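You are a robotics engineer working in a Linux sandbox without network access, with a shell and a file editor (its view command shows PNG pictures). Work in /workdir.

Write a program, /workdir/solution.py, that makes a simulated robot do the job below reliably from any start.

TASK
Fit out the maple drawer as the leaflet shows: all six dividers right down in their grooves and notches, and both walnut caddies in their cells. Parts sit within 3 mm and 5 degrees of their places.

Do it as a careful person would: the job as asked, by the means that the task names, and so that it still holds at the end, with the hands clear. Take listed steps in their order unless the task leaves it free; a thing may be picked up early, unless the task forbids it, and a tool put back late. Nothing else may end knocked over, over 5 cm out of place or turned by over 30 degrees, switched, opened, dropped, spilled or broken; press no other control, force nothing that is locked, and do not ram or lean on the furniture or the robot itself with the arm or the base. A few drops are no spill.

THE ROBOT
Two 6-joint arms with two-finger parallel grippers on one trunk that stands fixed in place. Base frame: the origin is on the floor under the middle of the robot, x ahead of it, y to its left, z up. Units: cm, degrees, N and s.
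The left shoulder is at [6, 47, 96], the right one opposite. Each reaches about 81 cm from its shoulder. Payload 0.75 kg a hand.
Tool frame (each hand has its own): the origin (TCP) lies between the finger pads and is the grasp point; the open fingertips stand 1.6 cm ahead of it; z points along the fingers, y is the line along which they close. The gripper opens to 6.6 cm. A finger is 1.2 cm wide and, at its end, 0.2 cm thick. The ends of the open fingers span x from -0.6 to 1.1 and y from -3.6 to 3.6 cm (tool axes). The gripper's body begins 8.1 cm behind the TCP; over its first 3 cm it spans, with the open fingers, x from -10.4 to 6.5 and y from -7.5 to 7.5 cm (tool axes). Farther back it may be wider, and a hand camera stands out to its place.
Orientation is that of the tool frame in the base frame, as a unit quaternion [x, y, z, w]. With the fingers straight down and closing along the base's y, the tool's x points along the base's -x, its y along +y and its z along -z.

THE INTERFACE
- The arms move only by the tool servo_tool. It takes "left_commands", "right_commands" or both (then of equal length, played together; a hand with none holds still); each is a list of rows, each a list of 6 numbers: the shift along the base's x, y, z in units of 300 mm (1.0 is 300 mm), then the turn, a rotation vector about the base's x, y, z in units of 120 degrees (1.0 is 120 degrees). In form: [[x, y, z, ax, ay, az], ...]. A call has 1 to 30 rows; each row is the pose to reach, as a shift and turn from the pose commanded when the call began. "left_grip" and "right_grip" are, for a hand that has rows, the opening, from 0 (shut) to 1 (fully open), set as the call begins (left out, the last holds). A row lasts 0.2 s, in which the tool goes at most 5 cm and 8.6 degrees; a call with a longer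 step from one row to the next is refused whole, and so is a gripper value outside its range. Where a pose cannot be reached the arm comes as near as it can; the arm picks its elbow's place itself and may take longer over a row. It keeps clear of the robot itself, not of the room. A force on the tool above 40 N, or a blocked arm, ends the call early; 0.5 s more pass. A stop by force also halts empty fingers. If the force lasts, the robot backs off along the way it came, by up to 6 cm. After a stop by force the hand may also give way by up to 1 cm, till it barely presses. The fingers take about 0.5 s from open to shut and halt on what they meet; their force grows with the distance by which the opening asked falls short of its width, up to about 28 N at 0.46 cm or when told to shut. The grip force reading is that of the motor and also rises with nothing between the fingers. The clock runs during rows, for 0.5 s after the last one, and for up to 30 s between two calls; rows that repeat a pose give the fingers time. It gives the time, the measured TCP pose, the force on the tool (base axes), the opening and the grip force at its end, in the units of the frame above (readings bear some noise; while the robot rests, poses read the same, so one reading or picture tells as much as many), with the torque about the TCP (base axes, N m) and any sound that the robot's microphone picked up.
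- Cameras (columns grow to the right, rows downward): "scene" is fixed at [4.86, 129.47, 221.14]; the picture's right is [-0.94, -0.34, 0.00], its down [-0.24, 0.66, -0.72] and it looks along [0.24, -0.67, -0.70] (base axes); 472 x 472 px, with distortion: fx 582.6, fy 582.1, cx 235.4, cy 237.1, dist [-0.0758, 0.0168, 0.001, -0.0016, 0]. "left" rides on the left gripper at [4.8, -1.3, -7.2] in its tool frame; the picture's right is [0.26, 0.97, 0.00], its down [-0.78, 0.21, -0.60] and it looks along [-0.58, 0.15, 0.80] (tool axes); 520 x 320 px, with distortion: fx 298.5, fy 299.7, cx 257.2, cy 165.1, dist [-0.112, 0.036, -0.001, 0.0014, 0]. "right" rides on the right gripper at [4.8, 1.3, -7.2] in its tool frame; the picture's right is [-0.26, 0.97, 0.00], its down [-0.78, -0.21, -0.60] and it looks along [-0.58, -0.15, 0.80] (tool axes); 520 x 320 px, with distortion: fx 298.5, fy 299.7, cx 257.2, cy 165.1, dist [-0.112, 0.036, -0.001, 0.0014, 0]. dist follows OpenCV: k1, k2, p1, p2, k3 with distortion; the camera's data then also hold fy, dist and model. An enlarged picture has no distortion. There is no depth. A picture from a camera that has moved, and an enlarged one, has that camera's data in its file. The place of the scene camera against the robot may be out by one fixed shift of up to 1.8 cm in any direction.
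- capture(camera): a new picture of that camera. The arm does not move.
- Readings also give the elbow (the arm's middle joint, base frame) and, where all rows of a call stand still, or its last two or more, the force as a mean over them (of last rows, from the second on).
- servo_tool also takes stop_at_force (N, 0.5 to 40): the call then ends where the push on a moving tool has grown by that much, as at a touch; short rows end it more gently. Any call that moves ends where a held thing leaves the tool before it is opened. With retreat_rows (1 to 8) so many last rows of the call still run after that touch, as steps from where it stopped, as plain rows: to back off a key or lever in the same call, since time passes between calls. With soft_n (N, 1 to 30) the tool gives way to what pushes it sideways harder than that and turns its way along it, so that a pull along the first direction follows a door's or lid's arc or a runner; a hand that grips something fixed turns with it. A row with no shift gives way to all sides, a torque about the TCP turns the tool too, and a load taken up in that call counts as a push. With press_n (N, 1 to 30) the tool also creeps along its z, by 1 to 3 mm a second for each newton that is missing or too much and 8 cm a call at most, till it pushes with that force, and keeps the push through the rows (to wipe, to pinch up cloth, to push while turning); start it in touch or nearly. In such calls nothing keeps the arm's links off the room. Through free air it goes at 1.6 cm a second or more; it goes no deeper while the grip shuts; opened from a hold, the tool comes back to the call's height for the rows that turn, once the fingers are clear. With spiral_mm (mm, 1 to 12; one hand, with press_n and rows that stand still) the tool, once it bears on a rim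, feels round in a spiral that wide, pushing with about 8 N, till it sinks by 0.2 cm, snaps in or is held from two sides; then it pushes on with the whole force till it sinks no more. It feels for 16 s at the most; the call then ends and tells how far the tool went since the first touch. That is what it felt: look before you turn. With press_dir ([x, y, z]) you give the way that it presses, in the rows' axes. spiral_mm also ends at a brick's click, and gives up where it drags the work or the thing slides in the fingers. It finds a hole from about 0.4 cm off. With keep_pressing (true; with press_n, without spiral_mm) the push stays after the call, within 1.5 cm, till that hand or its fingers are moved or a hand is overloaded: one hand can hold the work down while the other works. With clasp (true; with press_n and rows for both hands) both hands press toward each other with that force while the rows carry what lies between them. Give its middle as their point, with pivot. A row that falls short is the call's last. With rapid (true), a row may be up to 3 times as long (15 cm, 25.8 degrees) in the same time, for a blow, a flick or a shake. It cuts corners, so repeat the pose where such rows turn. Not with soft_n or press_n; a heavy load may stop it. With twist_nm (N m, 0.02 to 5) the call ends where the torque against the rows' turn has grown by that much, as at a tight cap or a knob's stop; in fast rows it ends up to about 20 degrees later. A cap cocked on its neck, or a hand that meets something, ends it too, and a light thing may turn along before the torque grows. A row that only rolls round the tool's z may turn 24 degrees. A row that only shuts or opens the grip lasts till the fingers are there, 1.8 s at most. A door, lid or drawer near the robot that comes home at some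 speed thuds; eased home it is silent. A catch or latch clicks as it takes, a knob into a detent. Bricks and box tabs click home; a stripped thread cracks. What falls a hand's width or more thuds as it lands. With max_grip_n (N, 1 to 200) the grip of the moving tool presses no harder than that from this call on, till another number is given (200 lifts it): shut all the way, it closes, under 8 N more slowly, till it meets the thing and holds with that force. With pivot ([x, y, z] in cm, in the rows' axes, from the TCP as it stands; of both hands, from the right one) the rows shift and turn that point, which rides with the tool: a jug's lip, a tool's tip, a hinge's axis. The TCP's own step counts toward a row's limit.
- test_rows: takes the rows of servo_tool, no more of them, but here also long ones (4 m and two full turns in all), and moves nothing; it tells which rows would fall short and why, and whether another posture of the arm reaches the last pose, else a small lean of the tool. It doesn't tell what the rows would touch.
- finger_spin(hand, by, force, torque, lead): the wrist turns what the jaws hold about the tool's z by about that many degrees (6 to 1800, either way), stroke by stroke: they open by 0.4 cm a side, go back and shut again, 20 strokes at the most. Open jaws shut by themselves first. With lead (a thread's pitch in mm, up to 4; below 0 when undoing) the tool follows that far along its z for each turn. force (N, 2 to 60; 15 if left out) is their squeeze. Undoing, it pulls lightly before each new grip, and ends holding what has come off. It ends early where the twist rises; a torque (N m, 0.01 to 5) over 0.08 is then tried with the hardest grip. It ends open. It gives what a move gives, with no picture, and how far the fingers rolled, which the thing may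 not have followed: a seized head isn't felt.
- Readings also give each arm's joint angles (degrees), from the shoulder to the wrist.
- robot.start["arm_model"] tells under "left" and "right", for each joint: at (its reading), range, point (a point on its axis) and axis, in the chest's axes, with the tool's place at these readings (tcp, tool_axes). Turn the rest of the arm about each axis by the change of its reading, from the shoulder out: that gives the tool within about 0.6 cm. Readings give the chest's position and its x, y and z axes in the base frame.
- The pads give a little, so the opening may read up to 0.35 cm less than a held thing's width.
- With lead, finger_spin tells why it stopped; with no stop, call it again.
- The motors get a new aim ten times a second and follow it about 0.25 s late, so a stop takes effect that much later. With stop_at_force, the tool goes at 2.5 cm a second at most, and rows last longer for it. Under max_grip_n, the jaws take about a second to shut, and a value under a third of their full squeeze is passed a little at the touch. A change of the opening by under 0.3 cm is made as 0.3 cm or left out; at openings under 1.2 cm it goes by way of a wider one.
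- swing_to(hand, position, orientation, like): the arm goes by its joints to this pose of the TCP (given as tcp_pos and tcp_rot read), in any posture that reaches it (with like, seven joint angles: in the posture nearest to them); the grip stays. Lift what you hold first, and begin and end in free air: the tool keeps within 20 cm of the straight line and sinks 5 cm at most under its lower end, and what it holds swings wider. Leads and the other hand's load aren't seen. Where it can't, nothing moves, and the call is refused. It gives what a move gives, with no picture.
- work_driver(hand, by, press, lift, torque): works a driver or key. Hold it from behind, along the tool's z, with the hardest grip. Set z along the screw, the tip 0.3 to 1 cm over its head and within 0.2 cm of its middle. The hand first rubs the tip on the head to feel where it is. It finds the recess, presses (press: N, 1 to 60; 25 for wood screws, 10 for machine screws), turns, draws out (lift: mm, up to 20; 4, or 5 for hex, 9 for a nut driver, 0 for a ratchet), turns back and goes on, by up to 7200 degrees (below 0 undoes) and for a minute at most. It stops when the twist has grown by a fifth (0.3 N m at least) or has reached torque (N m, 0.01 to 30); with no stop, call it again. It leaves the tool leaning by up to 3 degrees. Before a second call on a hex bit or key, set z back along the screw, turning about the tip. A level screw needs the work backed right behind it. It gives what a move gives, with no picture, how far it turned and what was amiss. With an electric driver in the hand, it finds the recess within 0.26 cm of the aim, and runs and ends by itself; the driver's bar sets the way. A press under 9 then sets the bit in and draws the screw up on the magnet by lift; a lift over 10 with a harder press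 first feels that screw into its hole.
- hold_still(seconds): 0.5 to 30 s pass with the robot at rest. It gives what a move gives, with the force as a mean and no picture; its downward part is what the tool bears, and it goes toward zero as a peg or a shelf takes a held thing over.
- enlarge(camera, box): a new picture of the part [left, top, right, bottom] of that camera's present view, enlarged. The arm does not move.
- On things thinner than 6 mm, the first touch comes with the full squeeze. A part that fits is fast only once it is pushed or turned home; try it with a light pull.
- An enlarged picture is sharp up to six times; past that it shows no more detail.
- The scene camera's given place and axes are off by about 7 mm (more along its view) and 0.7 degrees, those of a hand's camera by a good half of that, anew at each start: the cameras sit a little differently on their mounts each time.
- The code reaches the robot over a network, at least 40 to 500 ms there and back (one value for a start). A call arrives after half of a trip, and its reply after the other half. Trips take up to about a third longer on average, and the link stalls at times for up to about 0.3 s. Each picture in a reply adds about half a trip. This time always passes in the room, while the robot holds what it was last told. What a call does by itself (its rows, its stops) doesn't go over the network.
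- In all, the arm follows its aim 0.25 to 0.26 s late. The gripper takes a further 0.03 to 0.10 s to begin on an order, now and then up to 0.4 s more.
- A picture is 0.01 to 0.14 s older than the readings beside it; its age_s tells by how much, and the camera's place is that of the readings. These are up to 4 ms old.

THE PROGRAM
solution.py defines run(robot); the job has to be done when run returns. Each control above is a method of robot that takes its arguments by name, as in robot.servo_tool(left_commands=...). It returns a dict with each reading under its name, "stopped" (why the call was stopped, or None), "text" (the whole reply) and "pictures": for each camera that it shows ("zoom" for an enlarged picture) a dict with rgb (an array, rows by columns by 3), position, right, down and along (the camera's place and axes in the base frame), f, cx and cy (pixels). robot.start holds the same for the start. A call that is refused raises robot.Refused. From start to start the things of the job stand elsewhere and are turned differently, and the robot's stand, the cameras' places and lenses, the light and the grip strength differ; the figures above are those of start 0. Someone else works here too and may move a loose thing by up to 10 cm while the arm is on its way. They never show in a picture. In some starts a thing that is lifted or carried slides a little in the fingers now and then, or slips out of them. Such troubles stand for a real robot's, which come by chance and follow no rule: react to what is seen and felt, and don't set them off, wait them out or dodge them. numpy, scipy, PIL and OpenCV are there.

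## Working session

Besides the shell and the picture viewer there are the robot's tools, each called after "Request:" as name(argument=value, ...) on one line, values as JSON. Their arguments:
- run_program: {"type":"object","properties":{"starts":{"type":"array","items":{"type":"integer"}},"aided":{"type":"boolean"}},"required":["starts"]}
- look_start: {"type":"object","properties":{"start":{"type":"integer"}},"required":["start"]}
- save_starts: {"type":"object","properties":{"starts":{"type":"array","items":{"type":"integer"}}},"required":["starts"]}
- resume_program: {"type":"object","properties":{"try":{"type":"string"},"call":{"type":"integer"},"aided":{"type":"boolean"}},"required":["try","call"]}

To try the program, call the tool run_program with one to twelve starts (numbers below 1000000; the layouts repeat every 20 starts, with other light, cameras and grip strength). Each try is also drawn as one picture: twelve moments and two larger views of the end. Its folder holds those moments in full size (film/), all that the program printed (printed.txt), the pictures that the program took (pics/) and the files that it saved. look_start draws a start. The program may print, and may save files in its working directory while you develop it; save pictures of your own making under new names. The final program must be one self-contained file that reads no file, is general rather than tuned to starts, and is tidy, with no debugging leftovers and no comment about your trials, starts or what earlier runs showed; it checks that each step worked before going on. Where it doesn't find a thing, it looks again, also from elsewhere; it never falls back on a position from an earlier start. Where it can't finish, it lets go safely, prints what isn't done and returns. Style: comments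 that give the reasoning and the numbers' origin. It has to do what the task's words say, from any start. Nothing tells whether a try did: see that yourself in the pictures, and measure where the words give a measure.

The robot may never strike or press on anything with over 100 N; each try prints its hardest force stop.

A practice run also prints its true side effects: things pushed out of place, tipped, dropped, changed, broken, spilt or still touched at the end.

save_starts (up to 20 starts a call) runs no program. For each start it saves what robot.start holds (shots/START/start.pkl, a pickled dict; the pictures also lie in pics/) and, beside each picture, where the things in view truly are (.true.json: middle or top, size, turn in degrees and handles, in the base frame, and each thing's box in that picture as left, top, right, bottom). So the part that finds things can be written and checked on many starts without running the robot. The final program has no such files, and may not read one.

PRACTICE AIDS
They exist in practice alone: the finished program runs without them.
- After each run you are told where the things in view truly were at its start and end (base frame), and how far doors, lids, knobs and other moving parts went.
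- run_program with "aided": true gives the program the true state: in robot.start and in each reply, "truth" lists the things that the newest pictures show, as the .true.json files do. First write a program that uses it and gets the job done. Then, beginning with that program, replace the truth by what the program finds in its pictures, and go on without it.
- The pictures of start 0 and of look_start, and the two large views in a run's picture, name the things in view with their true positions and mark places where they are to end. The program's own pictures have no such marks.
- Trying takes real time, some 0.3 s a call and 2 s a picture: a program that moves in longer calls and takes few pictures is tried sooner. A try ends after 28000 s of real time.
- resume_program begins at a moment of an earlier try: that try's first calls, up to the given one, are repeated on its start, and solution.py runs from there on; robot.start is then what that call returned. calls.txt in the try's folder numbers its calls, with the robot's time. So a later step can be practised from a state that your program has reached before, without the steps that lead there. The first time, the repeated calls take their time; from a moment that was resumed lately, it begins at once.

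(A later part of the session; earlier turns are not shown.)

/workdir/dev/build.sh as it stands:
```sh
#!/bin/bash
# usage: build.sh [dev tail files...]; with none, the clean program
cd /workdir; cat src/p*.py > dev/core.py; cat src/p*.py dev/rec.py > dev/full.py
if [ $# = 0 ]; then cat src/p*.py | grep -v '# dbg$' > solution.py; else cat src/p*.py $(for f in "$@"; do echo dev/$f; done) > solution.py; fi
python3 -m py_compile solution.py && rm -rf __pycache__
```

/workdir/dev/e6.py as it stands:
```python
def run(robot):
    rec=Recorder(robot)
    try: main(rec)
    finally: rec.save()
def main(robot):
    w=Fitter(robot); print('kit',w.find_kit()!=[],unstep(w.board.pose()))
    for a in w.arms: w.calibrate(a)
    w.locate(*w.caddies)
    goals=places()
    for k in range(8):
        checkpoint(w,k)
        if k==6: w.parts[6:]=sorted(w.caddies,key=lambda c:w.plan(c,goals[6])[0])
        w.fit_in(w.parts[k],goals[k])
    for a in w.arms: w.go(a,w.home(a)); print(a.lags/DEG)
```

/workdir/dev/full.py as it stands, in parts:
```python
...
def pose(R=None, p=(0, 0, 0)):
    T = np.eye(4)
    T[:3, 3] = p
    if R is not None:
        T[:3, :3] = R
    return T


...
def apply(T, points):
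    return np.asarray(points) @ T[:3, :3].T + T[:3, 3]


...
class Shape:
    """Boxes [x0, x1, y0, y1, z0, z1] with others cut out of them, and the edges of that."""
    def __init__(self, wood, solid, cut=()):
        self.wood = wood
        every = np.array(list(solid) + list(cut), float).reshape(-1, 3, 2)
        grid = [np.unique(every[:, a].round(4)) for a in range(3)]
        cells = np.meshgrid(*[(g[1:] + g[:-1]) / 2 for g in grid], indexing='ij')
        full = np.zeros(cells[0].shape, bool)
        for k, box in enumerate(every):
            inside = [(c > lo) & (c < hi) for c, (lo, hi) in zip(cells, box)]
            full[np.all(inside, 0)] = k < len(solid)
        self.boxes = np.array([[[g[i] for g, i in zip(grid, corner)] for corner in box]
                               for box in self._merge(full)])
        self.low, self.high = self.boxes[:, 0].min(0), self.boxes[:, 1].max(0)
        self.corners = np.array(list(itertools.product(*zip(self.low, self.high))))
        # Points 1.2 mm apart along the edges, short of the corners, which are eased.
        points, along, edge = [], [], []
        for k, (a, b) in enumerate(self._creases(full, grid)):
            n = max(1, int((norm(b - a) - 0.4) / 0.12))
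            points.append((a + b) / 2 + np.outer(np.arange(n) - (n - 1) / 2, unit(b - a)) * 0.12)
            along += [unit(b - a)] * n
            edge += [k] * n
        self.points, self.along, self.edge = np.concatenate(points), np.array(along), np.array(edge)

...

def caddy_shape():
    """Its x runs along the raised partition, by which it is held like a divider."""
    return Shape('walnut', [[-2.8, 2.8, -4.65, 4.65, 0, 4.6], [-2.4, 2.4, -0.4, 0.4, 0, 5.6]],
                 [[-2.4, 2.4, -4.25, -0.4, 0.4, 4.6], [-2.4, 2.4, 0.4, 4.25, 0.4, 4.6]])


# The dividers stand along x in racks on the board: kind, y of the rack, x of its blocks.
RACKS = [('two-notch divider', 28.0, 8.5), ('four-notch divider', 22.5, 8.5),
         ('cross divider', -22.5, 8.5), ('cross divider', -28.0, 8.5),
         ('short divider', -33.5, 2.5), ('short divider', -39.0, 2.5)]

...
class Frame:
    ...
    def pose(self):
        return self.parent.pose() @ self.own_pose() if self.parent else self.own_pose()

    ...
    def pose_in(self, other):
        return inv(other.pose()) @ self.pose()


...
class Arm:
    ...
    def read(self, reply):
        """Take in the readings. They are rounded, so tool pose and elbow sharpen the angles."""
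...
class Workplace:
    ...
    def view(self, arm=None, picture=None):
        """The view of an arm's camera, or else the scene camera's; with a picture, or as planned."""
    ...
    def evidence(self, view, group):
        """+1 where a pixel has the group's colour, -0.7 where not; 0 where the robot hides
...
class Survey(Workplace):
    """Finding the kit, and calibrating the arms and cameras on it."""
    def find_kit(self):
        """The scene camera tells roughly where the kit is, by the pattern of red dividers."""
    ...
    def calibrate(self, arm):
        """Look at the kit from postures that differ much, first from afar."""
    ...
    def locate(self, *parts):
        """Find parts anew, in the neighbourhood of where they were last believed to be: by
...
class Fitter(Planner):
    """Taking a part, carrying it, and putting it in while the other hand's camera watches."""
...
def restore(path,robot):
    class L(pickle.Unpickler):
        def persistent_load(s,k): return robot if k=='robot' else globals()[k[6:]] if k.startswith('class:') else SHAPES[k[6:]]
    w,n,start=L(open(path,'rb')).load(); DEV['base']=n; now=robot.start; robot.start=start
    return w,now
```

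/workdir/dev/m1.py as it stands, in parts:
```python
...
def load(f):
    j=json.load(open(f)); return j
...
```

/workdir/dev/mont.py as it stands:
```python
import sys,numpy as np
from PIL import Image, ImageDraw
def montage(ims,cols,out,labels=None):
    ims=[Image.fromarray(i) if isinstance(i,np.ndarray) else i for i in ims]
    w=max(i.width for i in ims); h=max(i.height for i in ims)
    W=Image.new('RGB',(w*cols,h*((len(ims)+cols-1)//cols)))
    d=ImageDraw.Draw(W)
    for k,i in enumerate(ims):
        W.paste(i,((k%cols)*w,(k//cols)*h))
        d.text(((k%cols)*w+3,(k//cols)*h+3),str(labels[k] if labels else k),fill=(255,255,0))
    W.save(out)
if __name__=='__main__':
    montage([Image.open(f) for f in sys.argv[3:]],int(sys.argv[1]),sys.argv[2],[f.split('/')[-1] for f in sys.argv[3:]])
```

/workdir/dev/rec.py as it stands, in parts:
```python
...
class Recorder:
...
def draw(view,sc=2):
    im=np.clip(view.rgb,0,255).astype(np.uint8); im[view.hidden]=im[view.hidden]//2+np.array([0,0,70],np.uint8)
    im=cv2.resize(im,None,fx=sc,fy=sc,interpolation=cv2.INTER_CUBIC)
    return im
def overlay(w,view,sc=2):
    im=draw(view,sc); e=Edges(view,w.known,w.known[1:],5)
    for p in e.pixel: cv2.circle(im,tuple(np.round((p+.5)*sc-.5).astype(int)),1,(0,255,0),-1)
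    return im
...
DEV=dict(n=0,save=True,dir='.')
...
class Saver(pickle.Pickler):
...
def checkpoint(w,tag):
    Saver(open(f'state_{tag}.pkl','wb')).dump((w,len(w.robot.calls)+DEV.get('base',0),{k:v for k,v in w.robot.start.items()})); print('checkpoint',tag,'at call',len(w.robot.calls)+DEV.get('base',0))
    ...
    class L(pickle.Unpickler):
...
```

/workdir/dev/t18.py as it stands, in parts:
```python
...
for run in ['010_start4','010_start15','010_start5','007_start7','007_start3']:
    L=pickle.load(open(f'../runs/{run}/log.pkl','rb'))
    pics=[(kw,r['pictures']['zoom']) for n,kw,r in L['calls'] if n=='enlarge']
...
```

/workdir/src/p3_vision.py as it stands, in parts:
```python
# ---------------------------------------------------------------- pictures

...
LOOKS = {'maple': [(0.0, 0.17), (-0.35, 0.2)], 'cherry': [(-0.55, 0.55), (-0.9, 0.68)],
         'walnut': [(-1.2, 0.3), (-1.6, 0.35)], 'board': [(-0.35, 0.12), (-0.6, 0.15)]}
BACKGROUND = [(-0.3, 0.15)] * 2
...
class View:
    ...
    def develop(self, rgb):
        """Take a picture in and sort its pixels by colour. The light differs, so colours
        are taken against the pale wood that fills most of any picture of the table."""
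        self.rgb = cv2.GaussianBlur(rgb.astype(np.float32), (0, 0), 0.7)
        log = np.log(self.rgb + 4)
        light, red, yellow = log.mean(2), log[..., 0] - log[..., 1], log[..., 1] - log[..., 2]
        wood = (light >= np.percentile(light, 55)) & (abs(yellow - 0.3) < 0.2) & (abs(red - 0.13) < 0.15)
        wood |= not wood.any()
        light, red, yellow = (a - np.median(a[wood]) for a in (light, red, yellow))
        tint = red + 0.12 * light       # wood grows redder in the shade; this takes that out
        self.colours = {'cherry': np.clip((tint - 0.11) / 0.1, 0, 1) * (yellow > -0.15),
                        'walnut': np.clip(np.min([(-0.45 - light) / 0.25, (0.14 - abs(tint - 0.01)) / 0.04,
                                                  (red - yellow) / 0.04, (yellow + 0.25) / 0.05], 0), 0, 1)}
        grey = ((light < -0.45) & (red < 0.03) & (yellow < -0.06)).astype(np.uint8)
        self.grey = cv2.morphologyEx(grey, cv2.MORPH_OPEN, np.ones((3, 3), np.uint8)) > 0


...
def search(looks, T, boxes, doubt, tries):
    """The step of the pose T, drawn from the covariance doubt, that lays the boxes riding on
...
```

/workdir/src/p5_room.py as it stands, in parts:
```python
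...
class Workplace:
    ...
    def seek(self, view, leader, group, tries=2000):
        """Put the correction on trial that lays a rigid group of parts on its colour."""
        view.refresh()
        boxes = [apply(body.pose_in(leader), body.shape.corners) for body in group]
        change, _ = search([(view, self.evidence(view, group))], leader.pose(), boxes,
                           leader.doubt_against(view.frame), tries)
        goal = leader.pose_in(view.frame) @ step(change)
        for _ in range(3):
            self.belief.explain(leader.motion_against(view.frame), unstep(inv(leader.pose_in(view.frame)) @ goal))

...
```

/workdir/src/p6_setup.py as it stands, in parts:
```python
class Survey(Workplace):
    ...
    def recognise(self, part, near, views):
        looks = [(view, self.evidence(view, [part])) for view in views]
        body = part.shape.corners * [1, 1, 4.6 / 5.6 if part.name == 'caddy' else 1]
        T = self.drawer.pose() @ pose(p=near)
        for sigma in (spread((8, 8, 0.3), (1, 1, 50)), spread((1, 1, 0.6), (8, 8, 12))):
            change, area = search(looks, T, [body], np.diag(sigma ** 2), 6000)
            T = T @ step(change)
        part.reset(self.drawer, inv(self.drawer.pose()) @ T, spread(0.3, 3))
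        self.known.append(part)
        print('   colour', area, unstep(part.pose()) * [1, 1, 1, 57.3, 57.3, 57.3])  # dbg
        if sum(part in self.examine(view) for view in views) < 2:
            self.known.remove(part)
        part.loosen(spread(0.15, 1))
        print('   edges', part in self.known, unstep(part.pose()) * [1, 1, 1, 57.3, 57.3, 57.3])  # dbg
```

Request:
run_program(starts=[4,1], aided=true)

```text
start 4: the program crashed; ended at 146 s after 53 calls; force stops 0; side effects: none; picture: runs/011_start4/film.png
truly, at the start (base frame, cm): four-notch divider middle [36.5, 21.0, 77.7], turned 0.0 degrees; long two-notch divider middle [36.5, 26.5, 77.7], turned 0.0 degrees; cross divider middle [36.5, -24.0, 77.7], turned 0.0 degrees; short divider middle [36.5, -35.0, 77.7], turned 0.0 degrees; walnut caddy middle [39.0, 34.2, 78.0], turned -43.0 degrees; cross divider middle [36.5, -29.5, 77.7], turned 0.0 degrees; short divider middle [36.5, -40.5, 77.7], turned 0.0 degrees; walnut caddy middle [50.7, 34.8, 78.0], turned 121.0 degrees; maple drawer middle [36.5, -1.5, 78.4], turned -90.0 degrees; drawer kit board middle [36.5, -1.5, 75.2], turned -90.0 degrees; drawer leaflet middle [71.3, -11.5, 87.3], turned -69.0 degrees
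truly, at the end (base frame, cm): four-notch divider middle [36.5, 21.0, 77.7], turned 0.0 degrees; long two-notch divider middle [36.5, 26.5, 77.7], turned 0.0 degrees; cross divider middle [36.5, -24.0, 77.7], turned 0.0 degrees; short divider middle [36.5, -35.0, 77.7], turned 0.0 degrees; walnut caddy middle [39.0, 34.2, 78.0], turned -43.0 degrees; cross divider middle [36.5, -29.5, 77.7], turned 0.0 degrees; short divider middle [36.5, -40.5, 77.7], turned 0.0 degrees; walnut caddy middle [50.7, 34.8, 78.0], turned 121.0 degrees; polishing cloth middle [54.9, 52.5, 76.6], its own corners [[60.7, 60.1, 74.4], [56.5, 50.5, 74.2], [45.4, 59.9, 74.4], [65.0, 47.7, 75.1]], 21% lying open; maple drawer middle [36.5, -1.5, 78.4], turned -90.0 degrees; drawer kit board middle [36.5, -1.5, 75.2], turned -90.0 degrees
f273 blur 2 dra:0.84/56 fou!:0.89/1 cro!:0.84/7 cro:0.82/28 sho!:0.86/3 sho:0.85/17 0.1s
  look 6 call 21 left f273 blur 1 dra:0.83/61 fou:0.77/29 cro:0.78/17 sho!:0.85/5 sho:0.85/26 0.1s
  look 7 call 24 left f273 blur 1 dra:0.86/53 fou:0.85/49 cro!:0.85/5 cro:0.85/31 sho!:0.72/4 sho:0.85/18 0.1s
  look 8 call 26 left f273 blur 1 dra:0.86/68 cro!:0.70/4 cro:0.71/17 sho!:0.84/7 sho:0.85/22 0.1s
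  look 9 call 31 right f273 blur 48 dra:0.84/32 two:0.76/68 fou:0.78/61 cro:0.83/27 cro:0.79/27 sho:0.85/17 sho:0.86/11 0.4s
  look 10 call 34 right f273 blur 20 dra:0.85/55 two:0.80/56 fou!:0.69/6 cro:0.78/84 cro:0.82/75 sho:0.79/16 0.5s
  look 11 call 36 right f273 blur 5 dra:0.86/48 two:0.86/9 fou:0.79/18 cro:0.82/54 cro:0.87/19 0.1s
  look 12 call 39 right f273 blur 1 dra:0.86/65 two:0.65/56 fou:0.79/34 0.1s
  look 13 call 41 right f273 blur 1 dra:0.84/61 two:0.80/47 fou:0.85/19 0.1s
  look 14 call 43 right f273 blur 1 dra:0.84/50 two:0.79/62 fou:0.84/10 cro:0.78/40 cro:0.87/15 0.1s
  look 15 call 46 right f273 blur 1 dra:0.87/30 cro:0.83/65 cro:0.82/23 0.1s
  look 16 call 50 left f273 blur 1 two:0.85/71 fou:0.87/59 0.1s
  look 17 call 53 right f273 blur 1 two:0.80/90 fou:0.79/76 0.1s
   colour 96.7527013230939 [ 43.44  32.46  76.55  -3.25   5.43 -96.2 ]
  look 18 call 53 scene f1957 blur 1 two:0.86/102 fou:0.87/74 cad!:0.25/37 0.1s
Traceback (most recent call last):
  File "solution.py", line 1492, in run
    try: main(rec)
         ~~~~^^^^^
  File "solution.py", line 1497, in main
    w.locate(*w.caddies)
    ~~~~~~~~^^^^^^^^^^^^
  File "solution.py", line 1120, in locate
    self.recognise(part, last[part], views)
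    ~~~~~~~~~~~~~~^^^^^^^^^^^^^^^^^^^^^^^^^
  File "solution.py", line 1134, in recognise
    if sum(part in self.examine(view) for view in views) < 2:
       ~~~^^^^^^^^^^^^^^^^^^^^^^^^^^^^^^^^^^^^^^^^^^^^^^
  File "solution.py", line 1134, in <genexpr>
    if sum(part in self.examine(view) for view in views) < 2:
                   ~~~~~~~~~~~~^^^^^^
  File "solution.py", line 1463, in examine
    cam='scene' if view.frame is self.scene else [a.name for a in self.arms if a.hand is view.frame][0]
                                                 ~~~~~~~~~~~~~~~~~~~~~~~~~~~~~~~~~~~~~~~~~~~~~~~~~~~^^^
IndexError: list index out of range

start 1: the program crashed; ended at 115 s after 49 calls; force stops 0; side effects: none; picture: runs/011_start1/film.png
truly, at the start (base frame, cm): four-notch divider middle [41.5, 21.0, 77.7], turned 0.0 degrees; long two-notch divider middle [41.5, 26.5, 77.7], turned 0.0 degrees; cross divider middle [41.5, -24.0, 77.7], turned 0.0 degrees; short divider middle [41.5, -35.0, 77.7], turned 0.0 degrees; walnut caddy middle [33.3, 36.6, 78.0], turned 150.0 degrees; cross divider middle [41.5, -29.5, 77.7], turned 0.0 degrees; short divider middle [41.5, -40.5, 77.7], turned 0.0 degrees; walnut caddy middle [57.2, 36.0, 78.0], turned -149.0 degrees; maple drawer middle [41.5, -1.5, 78.4], turned -90.0 degrees; drawer kit board middle [41.5, -1.5, 75.2], turned -90.0 degrees
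truly, at the end (base frame, cm): four-notch divider middle [41.5, 21.0, 77.7], turned 0.0 degrees; long two-notch divider middle [41.5, 26.5, 77.7], turned 0.0 degrees; cross divider middle [41.5, -24.0, 77.7], turned 0.0 degrees; short divider middle [41.5, -35.0, 77.7], turned 0.0 degrees; walnut caddy middle [33.3, 36.6, 78.0], turned 150.0 degrees; cross divider middle [41.5, -29.5, 77.7], turned 0.0 degrees; short divider middle [41.5, -40.5, 77.7], turned 0.0 degrees; walnut caddy middle [57.2, 36.0, 78.0], turned -149.0 degrees; polishing cloth middle [59.9, 52.5, 76.6], its own corners [[65.7, 60.1, 74.4], [61.5, 50.5, 74.2], [50.4, 59.9, 74.4], [70.0, 47.7, 75.1]], 21% lying open; purple t-shirt middle [58.7, -60.8, 78.4], its own corners (two of the hem, then the upper outer ends) [[59.5, -70.2, 74.3], [56.9, -59.8, 74.2], [71.6, -68.9, 75.2], [52.8, -67.7, 74.1]], the middle of its top edge [61.9, -49.8, 74.5], 12% lying open
41 0.1s
  look 5 call 18 left f273 blur 2 dra:0.85/63 cro:0.84/25 cro:0.83/30 sho!:0.84/5 sho:0.86/17 0.1s
  look 6 call 20 left f273 blur 2 dra:0.86/78 cro:0.77/21 cro:0.76/32 sho!:0.73/7 sho:0.84/11 0.1s
  look 7 call 22 left f273 blur 1 dra:0.86/48 fou:0.83/33 cro!:0.85/3 cro:0.82/24 sho!:0.72/4 sho:0.85/17 0.1s
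  look 8 call 25 left f273 blur 1 dra:0.87/67 fou:0.85/62 cro!:0.84/1 cro:0.79/10 sho!:0.86/1 sho:0.85/16 0.1s
  look 9 call 28 right f273 blur 48 dra:0.86/19 two:0.85/38 fou:0.76/30 cro:0.86/50 cro:0.85/55 sho:0.87/28 sho:0.84/27 0.4s
  look 10 call 30 right f273 blur 8 dra:0.84/64 two:0.82/61 fou:0.80/22 cro:0.85/49 cro:0.85/52 sho:0.85/22 0.4s
  look 11 call 33 right f273 blur 9 dra:0.85/56 two:0.77/49 fou:0.74/31 cro:0.72/18 cro:0.87/14 0.4s
  look 12 call 35 right f273 blur 1 dra:0.85/49 two:0.75/48 fou:0.85/27 0.1s
  look 13 call 37 right f273 blur 1 dra:0.86/81 two:0.83/63 fou:0.77/10 0.1s
  look 14 call 39 right f273 blur 1 dra:0.86/70 two:0.80/69 fou:0.81/8 0.1s
  look 15 call 42 right f273 blur 1 dra:0.87/50 cro:0.86/28 0.1s
  look 16 call 47 left f273 blur 1 two:0.84/62 fou:0.86/68 0.1s
  look 17 call 49 left f273 blur 1 two:0.83/28 fou:0.86/22 0.0s
   colour 117.28542019734593 [33.99 36.56 75.04 -0.72 -1.41 58.85]
  look 18 call 49 scene f2208 blur 1 dra:0.85/33 two:0.84/143 fou:0.83/162 cad:0.83/33 0.1s
Traceback (most recent call last):
  File "solution.py", line 1492, in run
    try: main(rec)
         ~~~~^^^^^
  File "solution.py", line 1497, in main
    w.locate(*w.caddies)
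    ~~~~~~~~^^^^^^^^^^^^
  File "solution.py", line 1120, in locate
    self.recognise(part, last[part], views)
    ~~~~~~~~~~~~~~^^^^^^^^^^^^^^^^^^^^^^^^^
  File "solution.py", line 1134, in recognise
    if sum(part in self.examine(view) for view in views) < 2:
       ~~~^^^^^^^^^^^^^^^^^^^^^^^^^^^^^^^^^^^^^^^^^^^^^^
  File "solution.py", line 1134, in <genexpr>
    if sum(part in self.examine(view) for view in views) < 2:
                   ~~~~~~~~~~~~^^^^^^
  File "solution.py", line 1463, in examine
    cam='scene' if view.frame is self.scene else [a.name for a in self.arms if a.hand is view.frame][0]
                                                 ~~~~~~~~~~~~~~~~~~~~~~~~~~~~~~~~~~~~~~~~~~~~~~~~~~~^^^
IndexError: list index out of range
```

```bash
cd /workdir/dev; python3 - <<'E'
s=open('rec.py').read()
s=s.replace("else [a.name for a in self.arms if a.hand is view.frame][0]","else ([a.name for a in self.arms if a.hand is view.frame]+['pinned'])[0]")
s+='''class End(BaseException): pass
class Replay:
    Refused=RuntimeError
    def __init__(s,path): L=pickle.load(open(path,'rb')); s.start=L['start']; s.log=L['calls']; s.n=0
    def __getattr__(s,name):
        def call(**kw):
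            if s.n>=len(s.log): raise End
            n,k,r=s.log[s.n]; s.n+=1
            assert n==name and k.keys()==kw.keys(),(s.n,n,name,k.keys(),kw.keys())
            return r
        return call
'''
open('rec.py','w').write(s)
E
./build.sh rec.py e6.py; cat > t22.py <<'E'
from full import *
from mont import montage
import sys
DEV['save']=False
run=sys.argv[1]
w=Fitter(Recorder(Replay(f'../runs/{run}/log.pkl'))); w.find_kit()
for a in w.arms: w.calibrate(a)
keep=[]
def rec(self,part,near,views): keep.append(views); raise End
Survey.recognise=rec
try: w.locate(*w.caddies)
except End: pass
views=keep[0]; os.chdir('/tmp'); w.views=views; checkpoint(w,'loc_'+run)
ims=[]
for v in views:
    e=w.evidence(v,[w.caddies[0]]); ims+=[draw(v,1),np.repeat(((e+.7)/1.7*255).astype(np.uint8)[...,None],3,2)]
montage(ims,2,f'/tmp/m_{run}.png')
E
python3 t22.py 011_start4 | tail -1 & python3 t22.py 011_start1 | tail -1; wait
```

```text
checkpoint loc_011_start4 at call 53
checkpoint loc_011_start1 at call 49
```

View /tmp/m_011_start4.png

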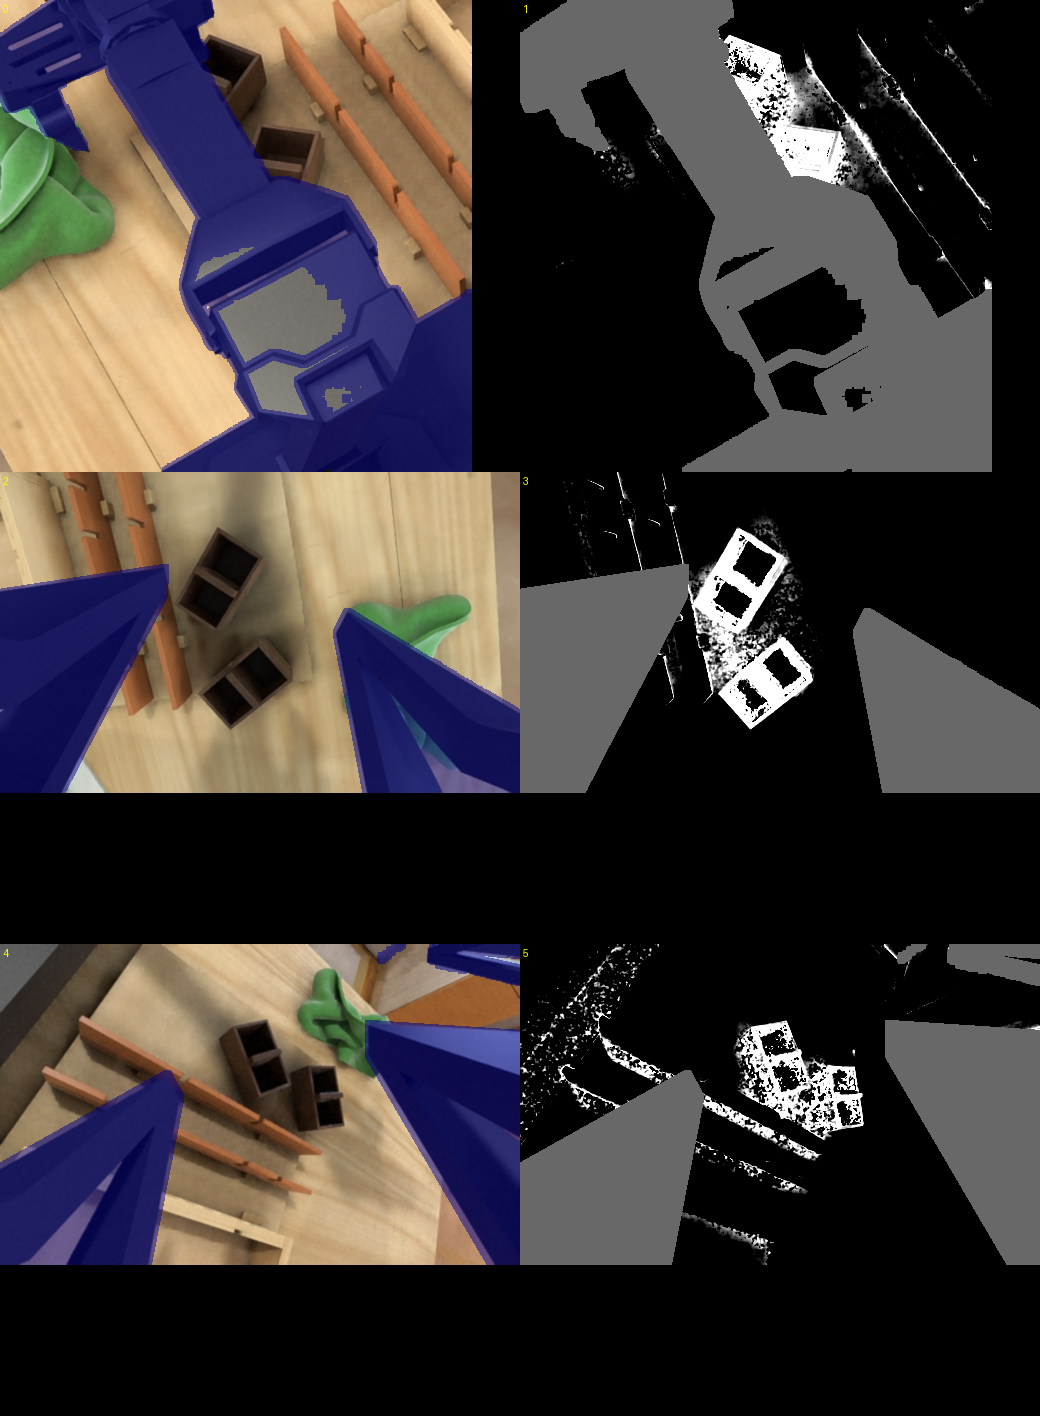

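```bash
cd /workdir/dev; cat > t23.py <<'E'
from full import *
from mont import montage
ims=[]
for run in ('011_start4','011_start1'):
    w,_=restore(f'/tmp/state_loc_{run}.pkl',Recorder(Replay(f'../runs/{run}/log.pkl')))
    for v in w.views[1:]:
        log=np.log(v.rgb+4)
        light, red, yellow = log.mean(2), log[..., 0] - log[..., 1], log[..., 1] - log[..., 2]
        wood = (light >= np.percentile(light, 55)) & (abs(yellow - 0.3) < 0.2) & (abs(red - 0.13) < 0.15)
        light, red, yellow = (a - np.median(a[wood]) for a in (light, red, yellow))
        cm=lambda a,lo,hi:cv2.applyColorMap((np.clip((a-lo)/(hi-lo),0,1)*255).astype(np.uint8),cv2.COLORMAP_TURBO)[...,::-1].copy()
        ims+=[draw(v,1),cm(light,-2.5,0),cm(red,-.2,.3),cm(red-yellow,-.15,.25)]
montage(ims,4,'/tmp/m.png')
E
python3 t23.py
```

```text
(no output)
```

View /tmp/m.png

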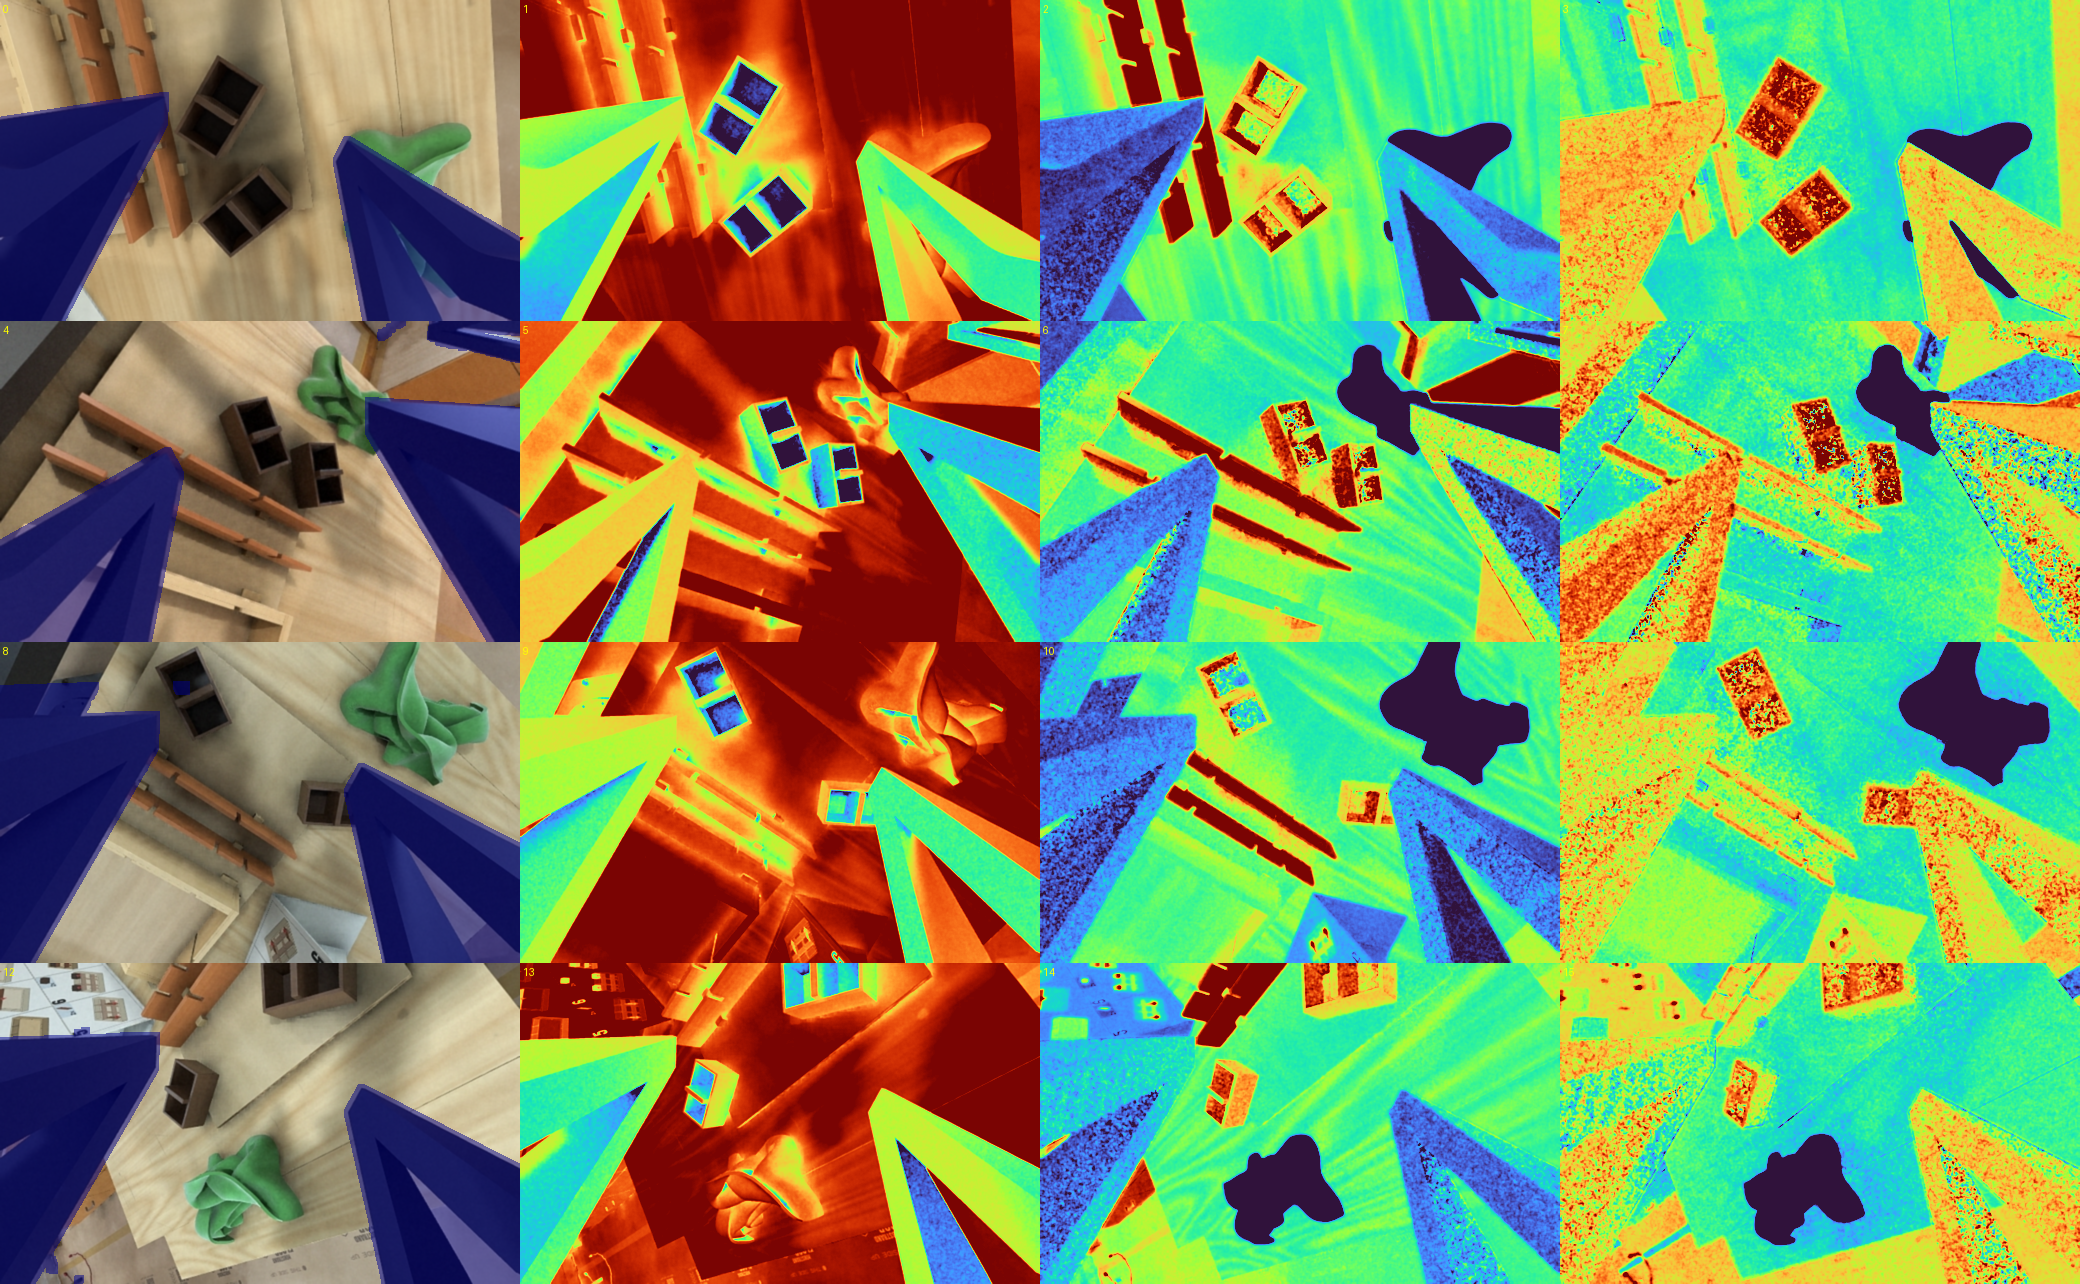

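```bash
cd /workdir; cat > dev/ed.py <<'E'
def sub(f,a,b):
    f='/workdir/src/'+f; s=open(f).read(); assert s.count(a)==1,(f,a,s.count(a)); open(f,'w').write(s.replace(a,b))
def between(f,a,b,new):
    f='/workdir/src/'+f; s=open(f).read(); i=s.index(a); j=s.index(b,i) if b else len(s); open(f,'w').write(s[:i]+new+s[j:])
E
cd dev; python3 - <<'E'
from ed import *
between('p3_vision.py',"                        'walnut': np.clip(","        grey = ((light","""                        'walnut': np.clip(np.min([-0.45 - light, 4 * (red - yellow - 0.04), 5 * (0.15 - tint),
                                                  4 * (red + 0.08), 4 * (yellow + 0.32)], 0) / 0.25, 0, 1)}
""")
sub('p1_model.py',"""        self.corners = np.array(list(itertools.product(*zip(self.low, self.high))))
""","""        self.corners = np.array(list(itertools.product(*zip(self.low, self.high))))
        self.hulls = [self.corners]     # boxes in which to look for its colour
""")
between('p1_model.py',"def caddy_shape","# The dividers stand",'''def caddy_shape():
    """Its x runs along the raised partition, by which it is held like a divider."""
    shape = Shape('walnut', [[-2.8, 2.8, -4.65, 4.65, 0, 4.6], [-2.4, 2.4, -0.4, 0.4, 0, 5.6]],
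                  [[-2.4, 2.4, -4.25, -0.4, 0.4, 4.6], [-2.4, 2.4, 0.4, 4.25, 0.4, 4.6]])
    # The open top counts twice, as the sides are easily taken for shadows.
    shape.hulls = [shape.corners.clip((-9, -9, bottom), (9, 9, 4.6)) for bottom in (0, 4.5)]
    return shape


''')
sub('p5_room.py',"boxes = [apply(body.pose_in(leader), body.shape.corners) for body in group]","boxes = [apply(body.pose_in(leader), hull) for body in group for hull in body.shape.hulls]")
sub('p6_setup.py',"        body = part.shape.corners * [1, 1, 4.6 / 5.6 if part.name == 'caddy' else 1]\n","")
sub('p6_setup.py',"search(looks, T, [body],","search(looks, T, part.shape.hulls,")
E
./build.sh rec.py e6.py; cat > t24.py <<'E'
from full import *
from mont import montage
import sys
ims=[]; DEV['save']=False
for run in sys.argv[1:]:
    R=Replay(f'../runs/{run}/log.pkl'); w,_=restore(f'/tmp/state_loc_{run}.pkl',Recorder(R))
    for v,p in zip(w.views,[c[2]['pictures']['zoom'] for c in R.log[:DEV['base']] if c[0]=='enlarge'][-3:]): v.develop(p['rgb'])
    print([(t['centre'],t['yaw'],t['tilt']) for t in R.start['truth'] if 'caddy' in t['name'] or 'maple' in t['name']],w.drawer.pose()[:3,3])
    for v in w.views:
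        e=w.evidence(v,[w.caddies[0]]); ims+=[np.repeat(((e+.7)/1.7*255).astype(np.uint8)[...,None],3,2)]
    for c in w.caddies: w.recognise(c,np.array([0,40,0.]),w.views)
    ims+=[overlay(w,v,1) for v in w.views]
montage(ims,3,'/tmp/m.png')
E
python3 t24.py 011_start4 011_start1
```

```text
[([39.0, 34.2, 78.0], -43.0, 0), ([50.7, 34.8, 78.0], 121.0, 0), ([36.5, -1.5, 78.4], -90.0, 0)] [36.78 -1.4  75.19]
   colour 248.42713662474483 [39.69 34.46 75.16  0.4  -4.54 47.14]
  look 1 call 0 scene f1957 blur 1 two:0.86/102 fou:0.87/74 cad:0.57/27 0.1s
  look 2 call 0 pinned f273 blur 0 two:0.82/71 fou:0.87/59 cad:0.65/42 0.1s
  look 3 call 0 pinned f273 blur 0 two:0.80/89 fou:0.79/76 cad:0.59/44 0.2s
   edges True [39.26 34.35 75.16  0.27  0.72 47.25]
   colour 215.0371651317172 [51.39 35.02 75.01 -0.02 -5.72 31.77]
  look 4 call 0 scene f1957 blur 1 two:0.86/102 fou:0.87/74 cad:0.64/24 cad:0.87/16 0.1s
  look 5 call 0 pinned f273 blur 0 two:0.82/71 fou:0.87/59 cad:0.57/53 cad:0.63/53 0.2s
  look 6 call 0 pinned f273 blur 0 two:0.80/89 fou:0.79/76 cad:0.61/42 cad:0.85/43 0.2s
   edges True [51.05 34.94 75.25 -0.36 -0.19 31.16]
[([33.3, 36.6, 78.0], 150.0, 0), ([57.2, 36.0, 78.0], -149.0, 0), ([41.5, -1.5, 78.4], -90.0, 0)] [41.92 -1.49 75.22]
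   colour 237.27235197600066 [33.82 36.49 75.05 -0.9   1.46 59.26]
  look 7 call 0 scene f2208 blur 1 dra:0.85/32 two:0.85/143 fou:0.83/163 cad:0.86/30 0.2s
  look 8 call 0 pinned f273 blur 0 two:0.84/62 fou:0.86/67 cad:0.82/60 0.2s
  look 9 call 0 pinned f273 blur 0 two:0.83/28 fou:0.87/22 cad:0.84/31 0.1s
   edges True [33.8  36.79 75.19 -0.29  0.47 60.28]
   colour 169.36243913427987 [ 58.32  36.2   74.91   1.61  -5.49 -56.44]
  look 10 call 0 scene f2208 blur 1 dra:0.85/32 two:0.85/144 fou:0.83/162 cad:0.81/43 cad:0.68/35 0.2s
  look 11 call 0 pinned f273 blur 0 two:0.84/62 fou:0.86/67 cad:0.82/61 cad:0.86/14 0.2s
  look 12 call 0 pinned f273 blur 0 two:0.83/28 fou:0.87/22 cad:0.85/30 cad:0.82/30 0.1s
   edges True [ 57.79  36.22  75.12   1.16  -0.47 -58.58]
```

View /tmp/m.png

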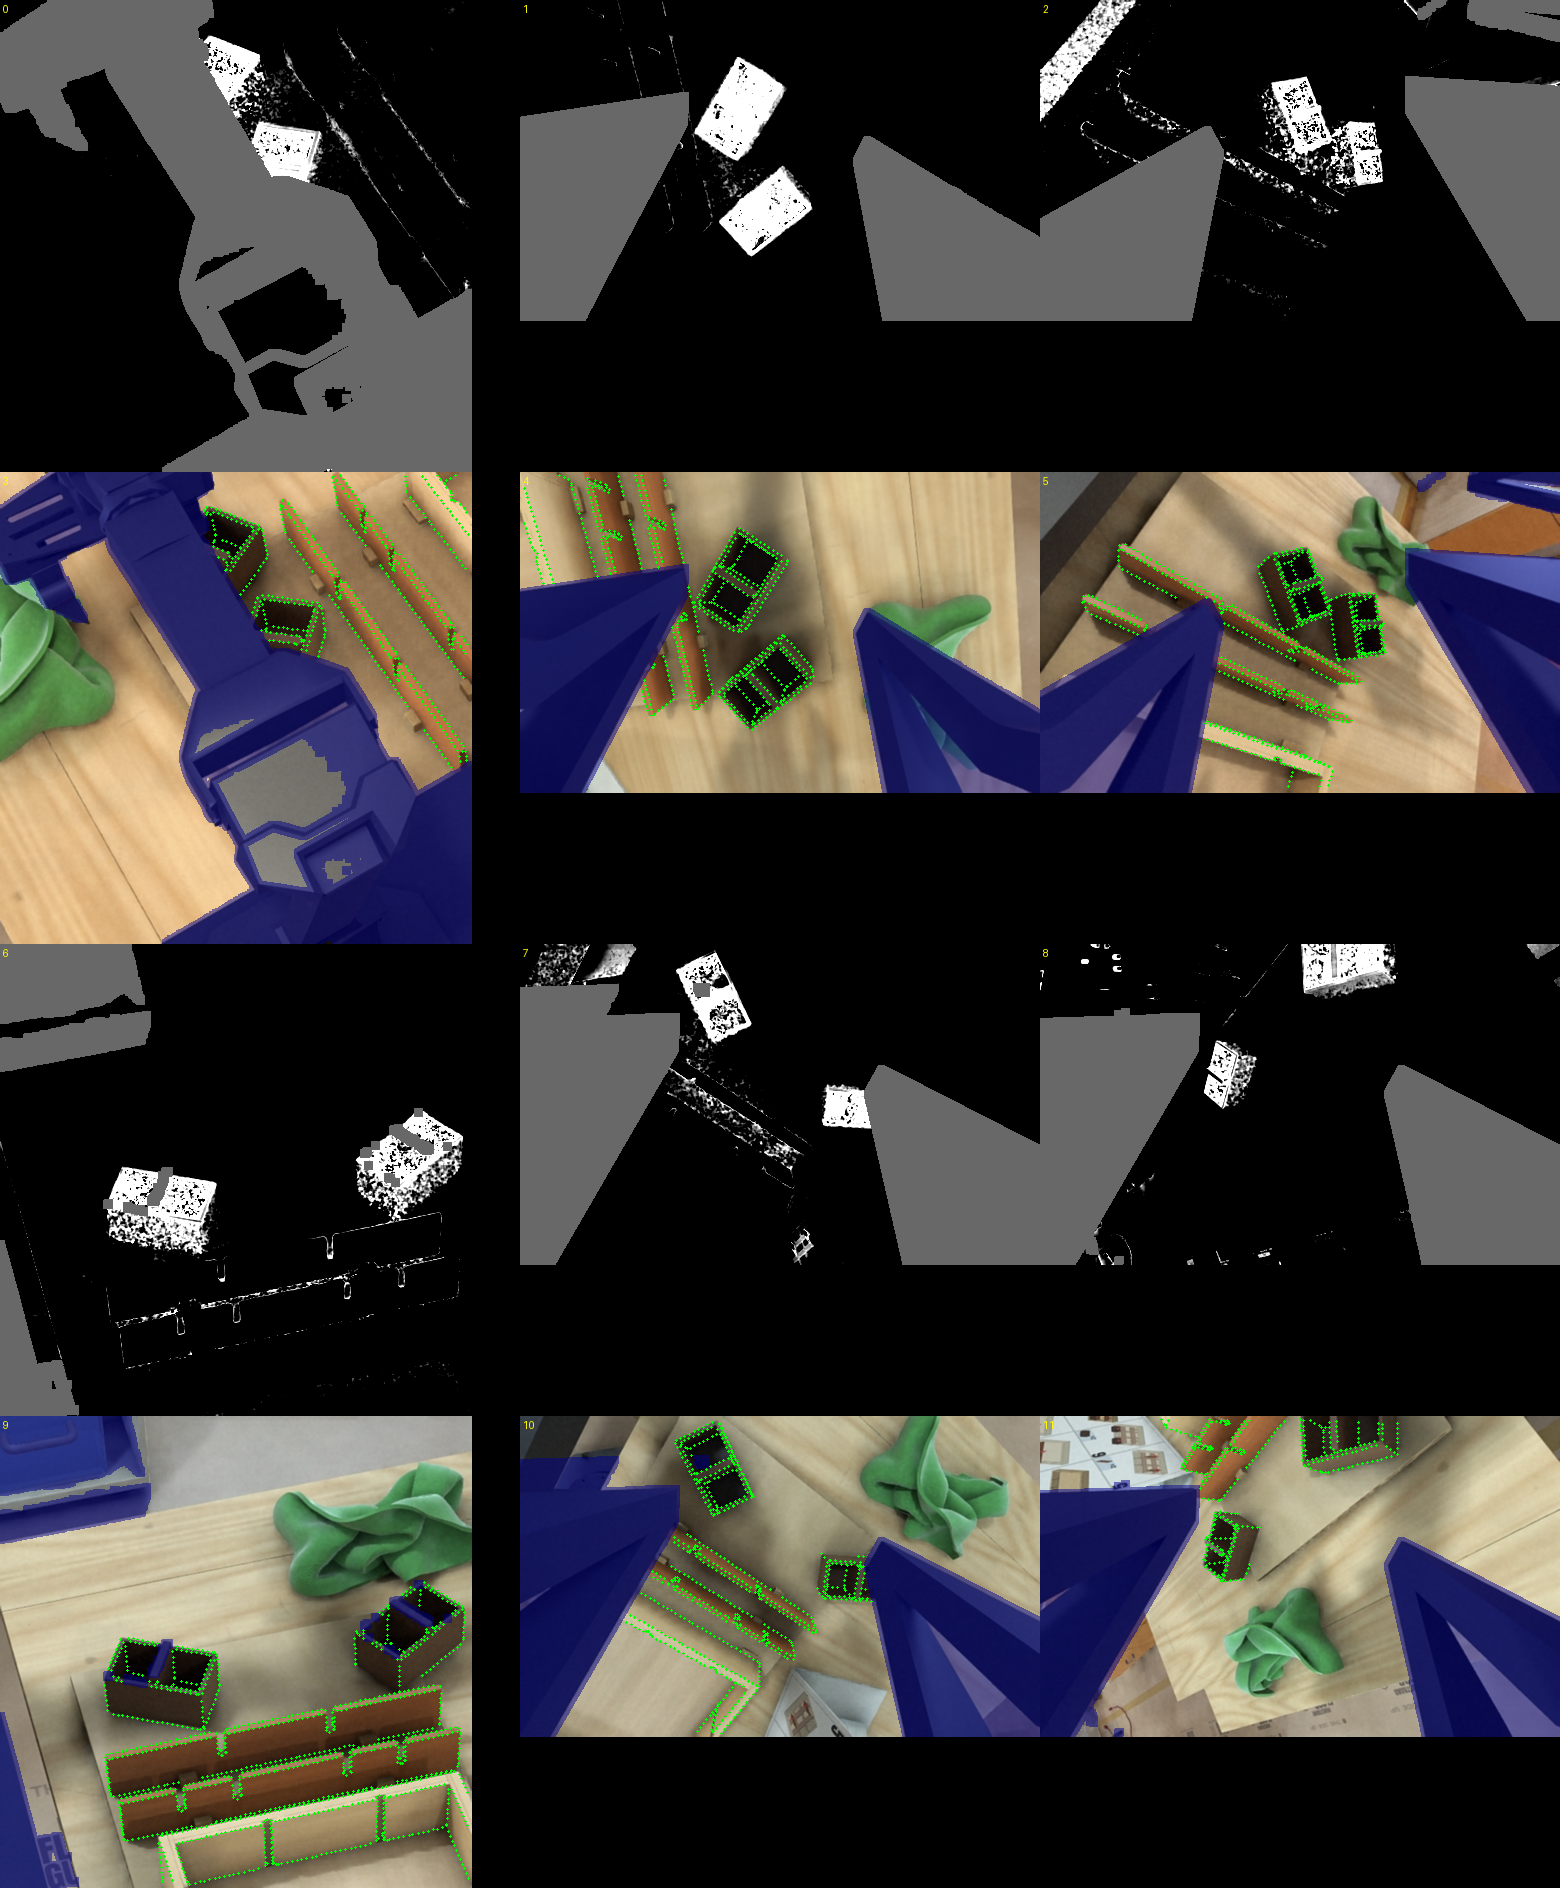

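```bash
cd /workdir/dev; python3 - <<'E'
from ed import *
sub('p3_vision.py',"'walnut': [(-1.2, 0.3), (-1.6, 0.35)]","'walnut': [(-0.9, 0.3), (-1.5, 0.35)]")
E
./build.sh rec.py e6.py; python3 t24.py 011_start4 011_start1 | cut -c1-150
```

```text
[([39.0, 34.2, 78.0], -43.0, 0), ([50.7, 34.8, 78.0], 121.0, 0), ([36.5, -1.5, 78.4], -90.0, 0)] [36.78 -1.4  75.19]
   colour 248.42713662474483 [39.69 34.46 75.16  0.4  -4.54 47.14]
  look 1 call 0 scene f1957 blur 1 two:0.86/102 fou:0.87/74 cad:0.74/65 0.1s
  look 2 call 0 pinned f273 blur 0 two:0.82/71 fou:0.87/59 cad:0.57/132 0.1s
  look 3 call 0 pinned f273 blur 0 two:0.80/89 fou:0.79/76 cad:0.67/108 0.2s
   edges True [39.38 34.4  75.21  0.32 -0.84 46.81]
   colour 214.905254661825 [51.51 35.01 74.89 -1.41 -6.09 30.46]
  look 4 call 0 scene f1957 blur 1 two:0.86/101 fou:0.87/74 cad:0.75/70 cad:0.80/53 0.1s
  look 5 call 0 pinned f273 blur 0 two:0.82/71 fou:0.87/59 cad:0.57/132 cad:0.63/130 0.2s
  look 6 call 0 pinned f273 blur 0 two:0.80/89 fou:0.79/76 cad:0.67/107 cad:0.75/95 0.2s
   edges True [51.05 34.96 75.22  0.12 -0.07 31.22]
[([33.3, 36.6, 78.0], 150.0, 0), ([57.2, 36.0, 78.0], -149.0, 0), ([41.5, -1.5, 78.4], -90.0, 0)] [41.92 -1.49 75.22]
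   colour 237.27235197600066 [33.82 36.49 75.05 -0.9   1.46 59.26]
  look 7 call 0 scene f2208 blur 1 dra:0.85/33 two:0.84/143 fou:0.83/162 cad:0.80/88 0.2s
  look 8 call 0 pinned f273 blur 0 two:0.84/62 fou:0.86/67 cad:0.74/115 0.2s
  look 9 call 0 pinned f273 blur 0 two:0.83/28 fou:0.87/22 cad:0.69/74 0.1s
   edges True [33.82 36.76 75.17 -0.7   0.51 60.26]
   colour 169.57211622275227 [ 58.04  36.24  74.91   0.84  -0.73 -57.43]
  look 10 call 0 scene f2208 blur 1 dra:0.85/32 two:0.85/143 fou:0.83/162 cad:0.78/107 cad:0.66/77 0.2s
  look 11 call 0 pinned f273 blur 0 two:0.84/62 fou:0.86/66 cad:0.74/117 cad:0.76/72 0.2s
  look 12 call 0 pinned f273 blur 0 two:0.83/28 fou:0.87/22 cad:0.70/80 cad:0.83/96 0.1s
   edges True [ 57.74  36.18  75.19  -0.06   0.27 -58.87]
```

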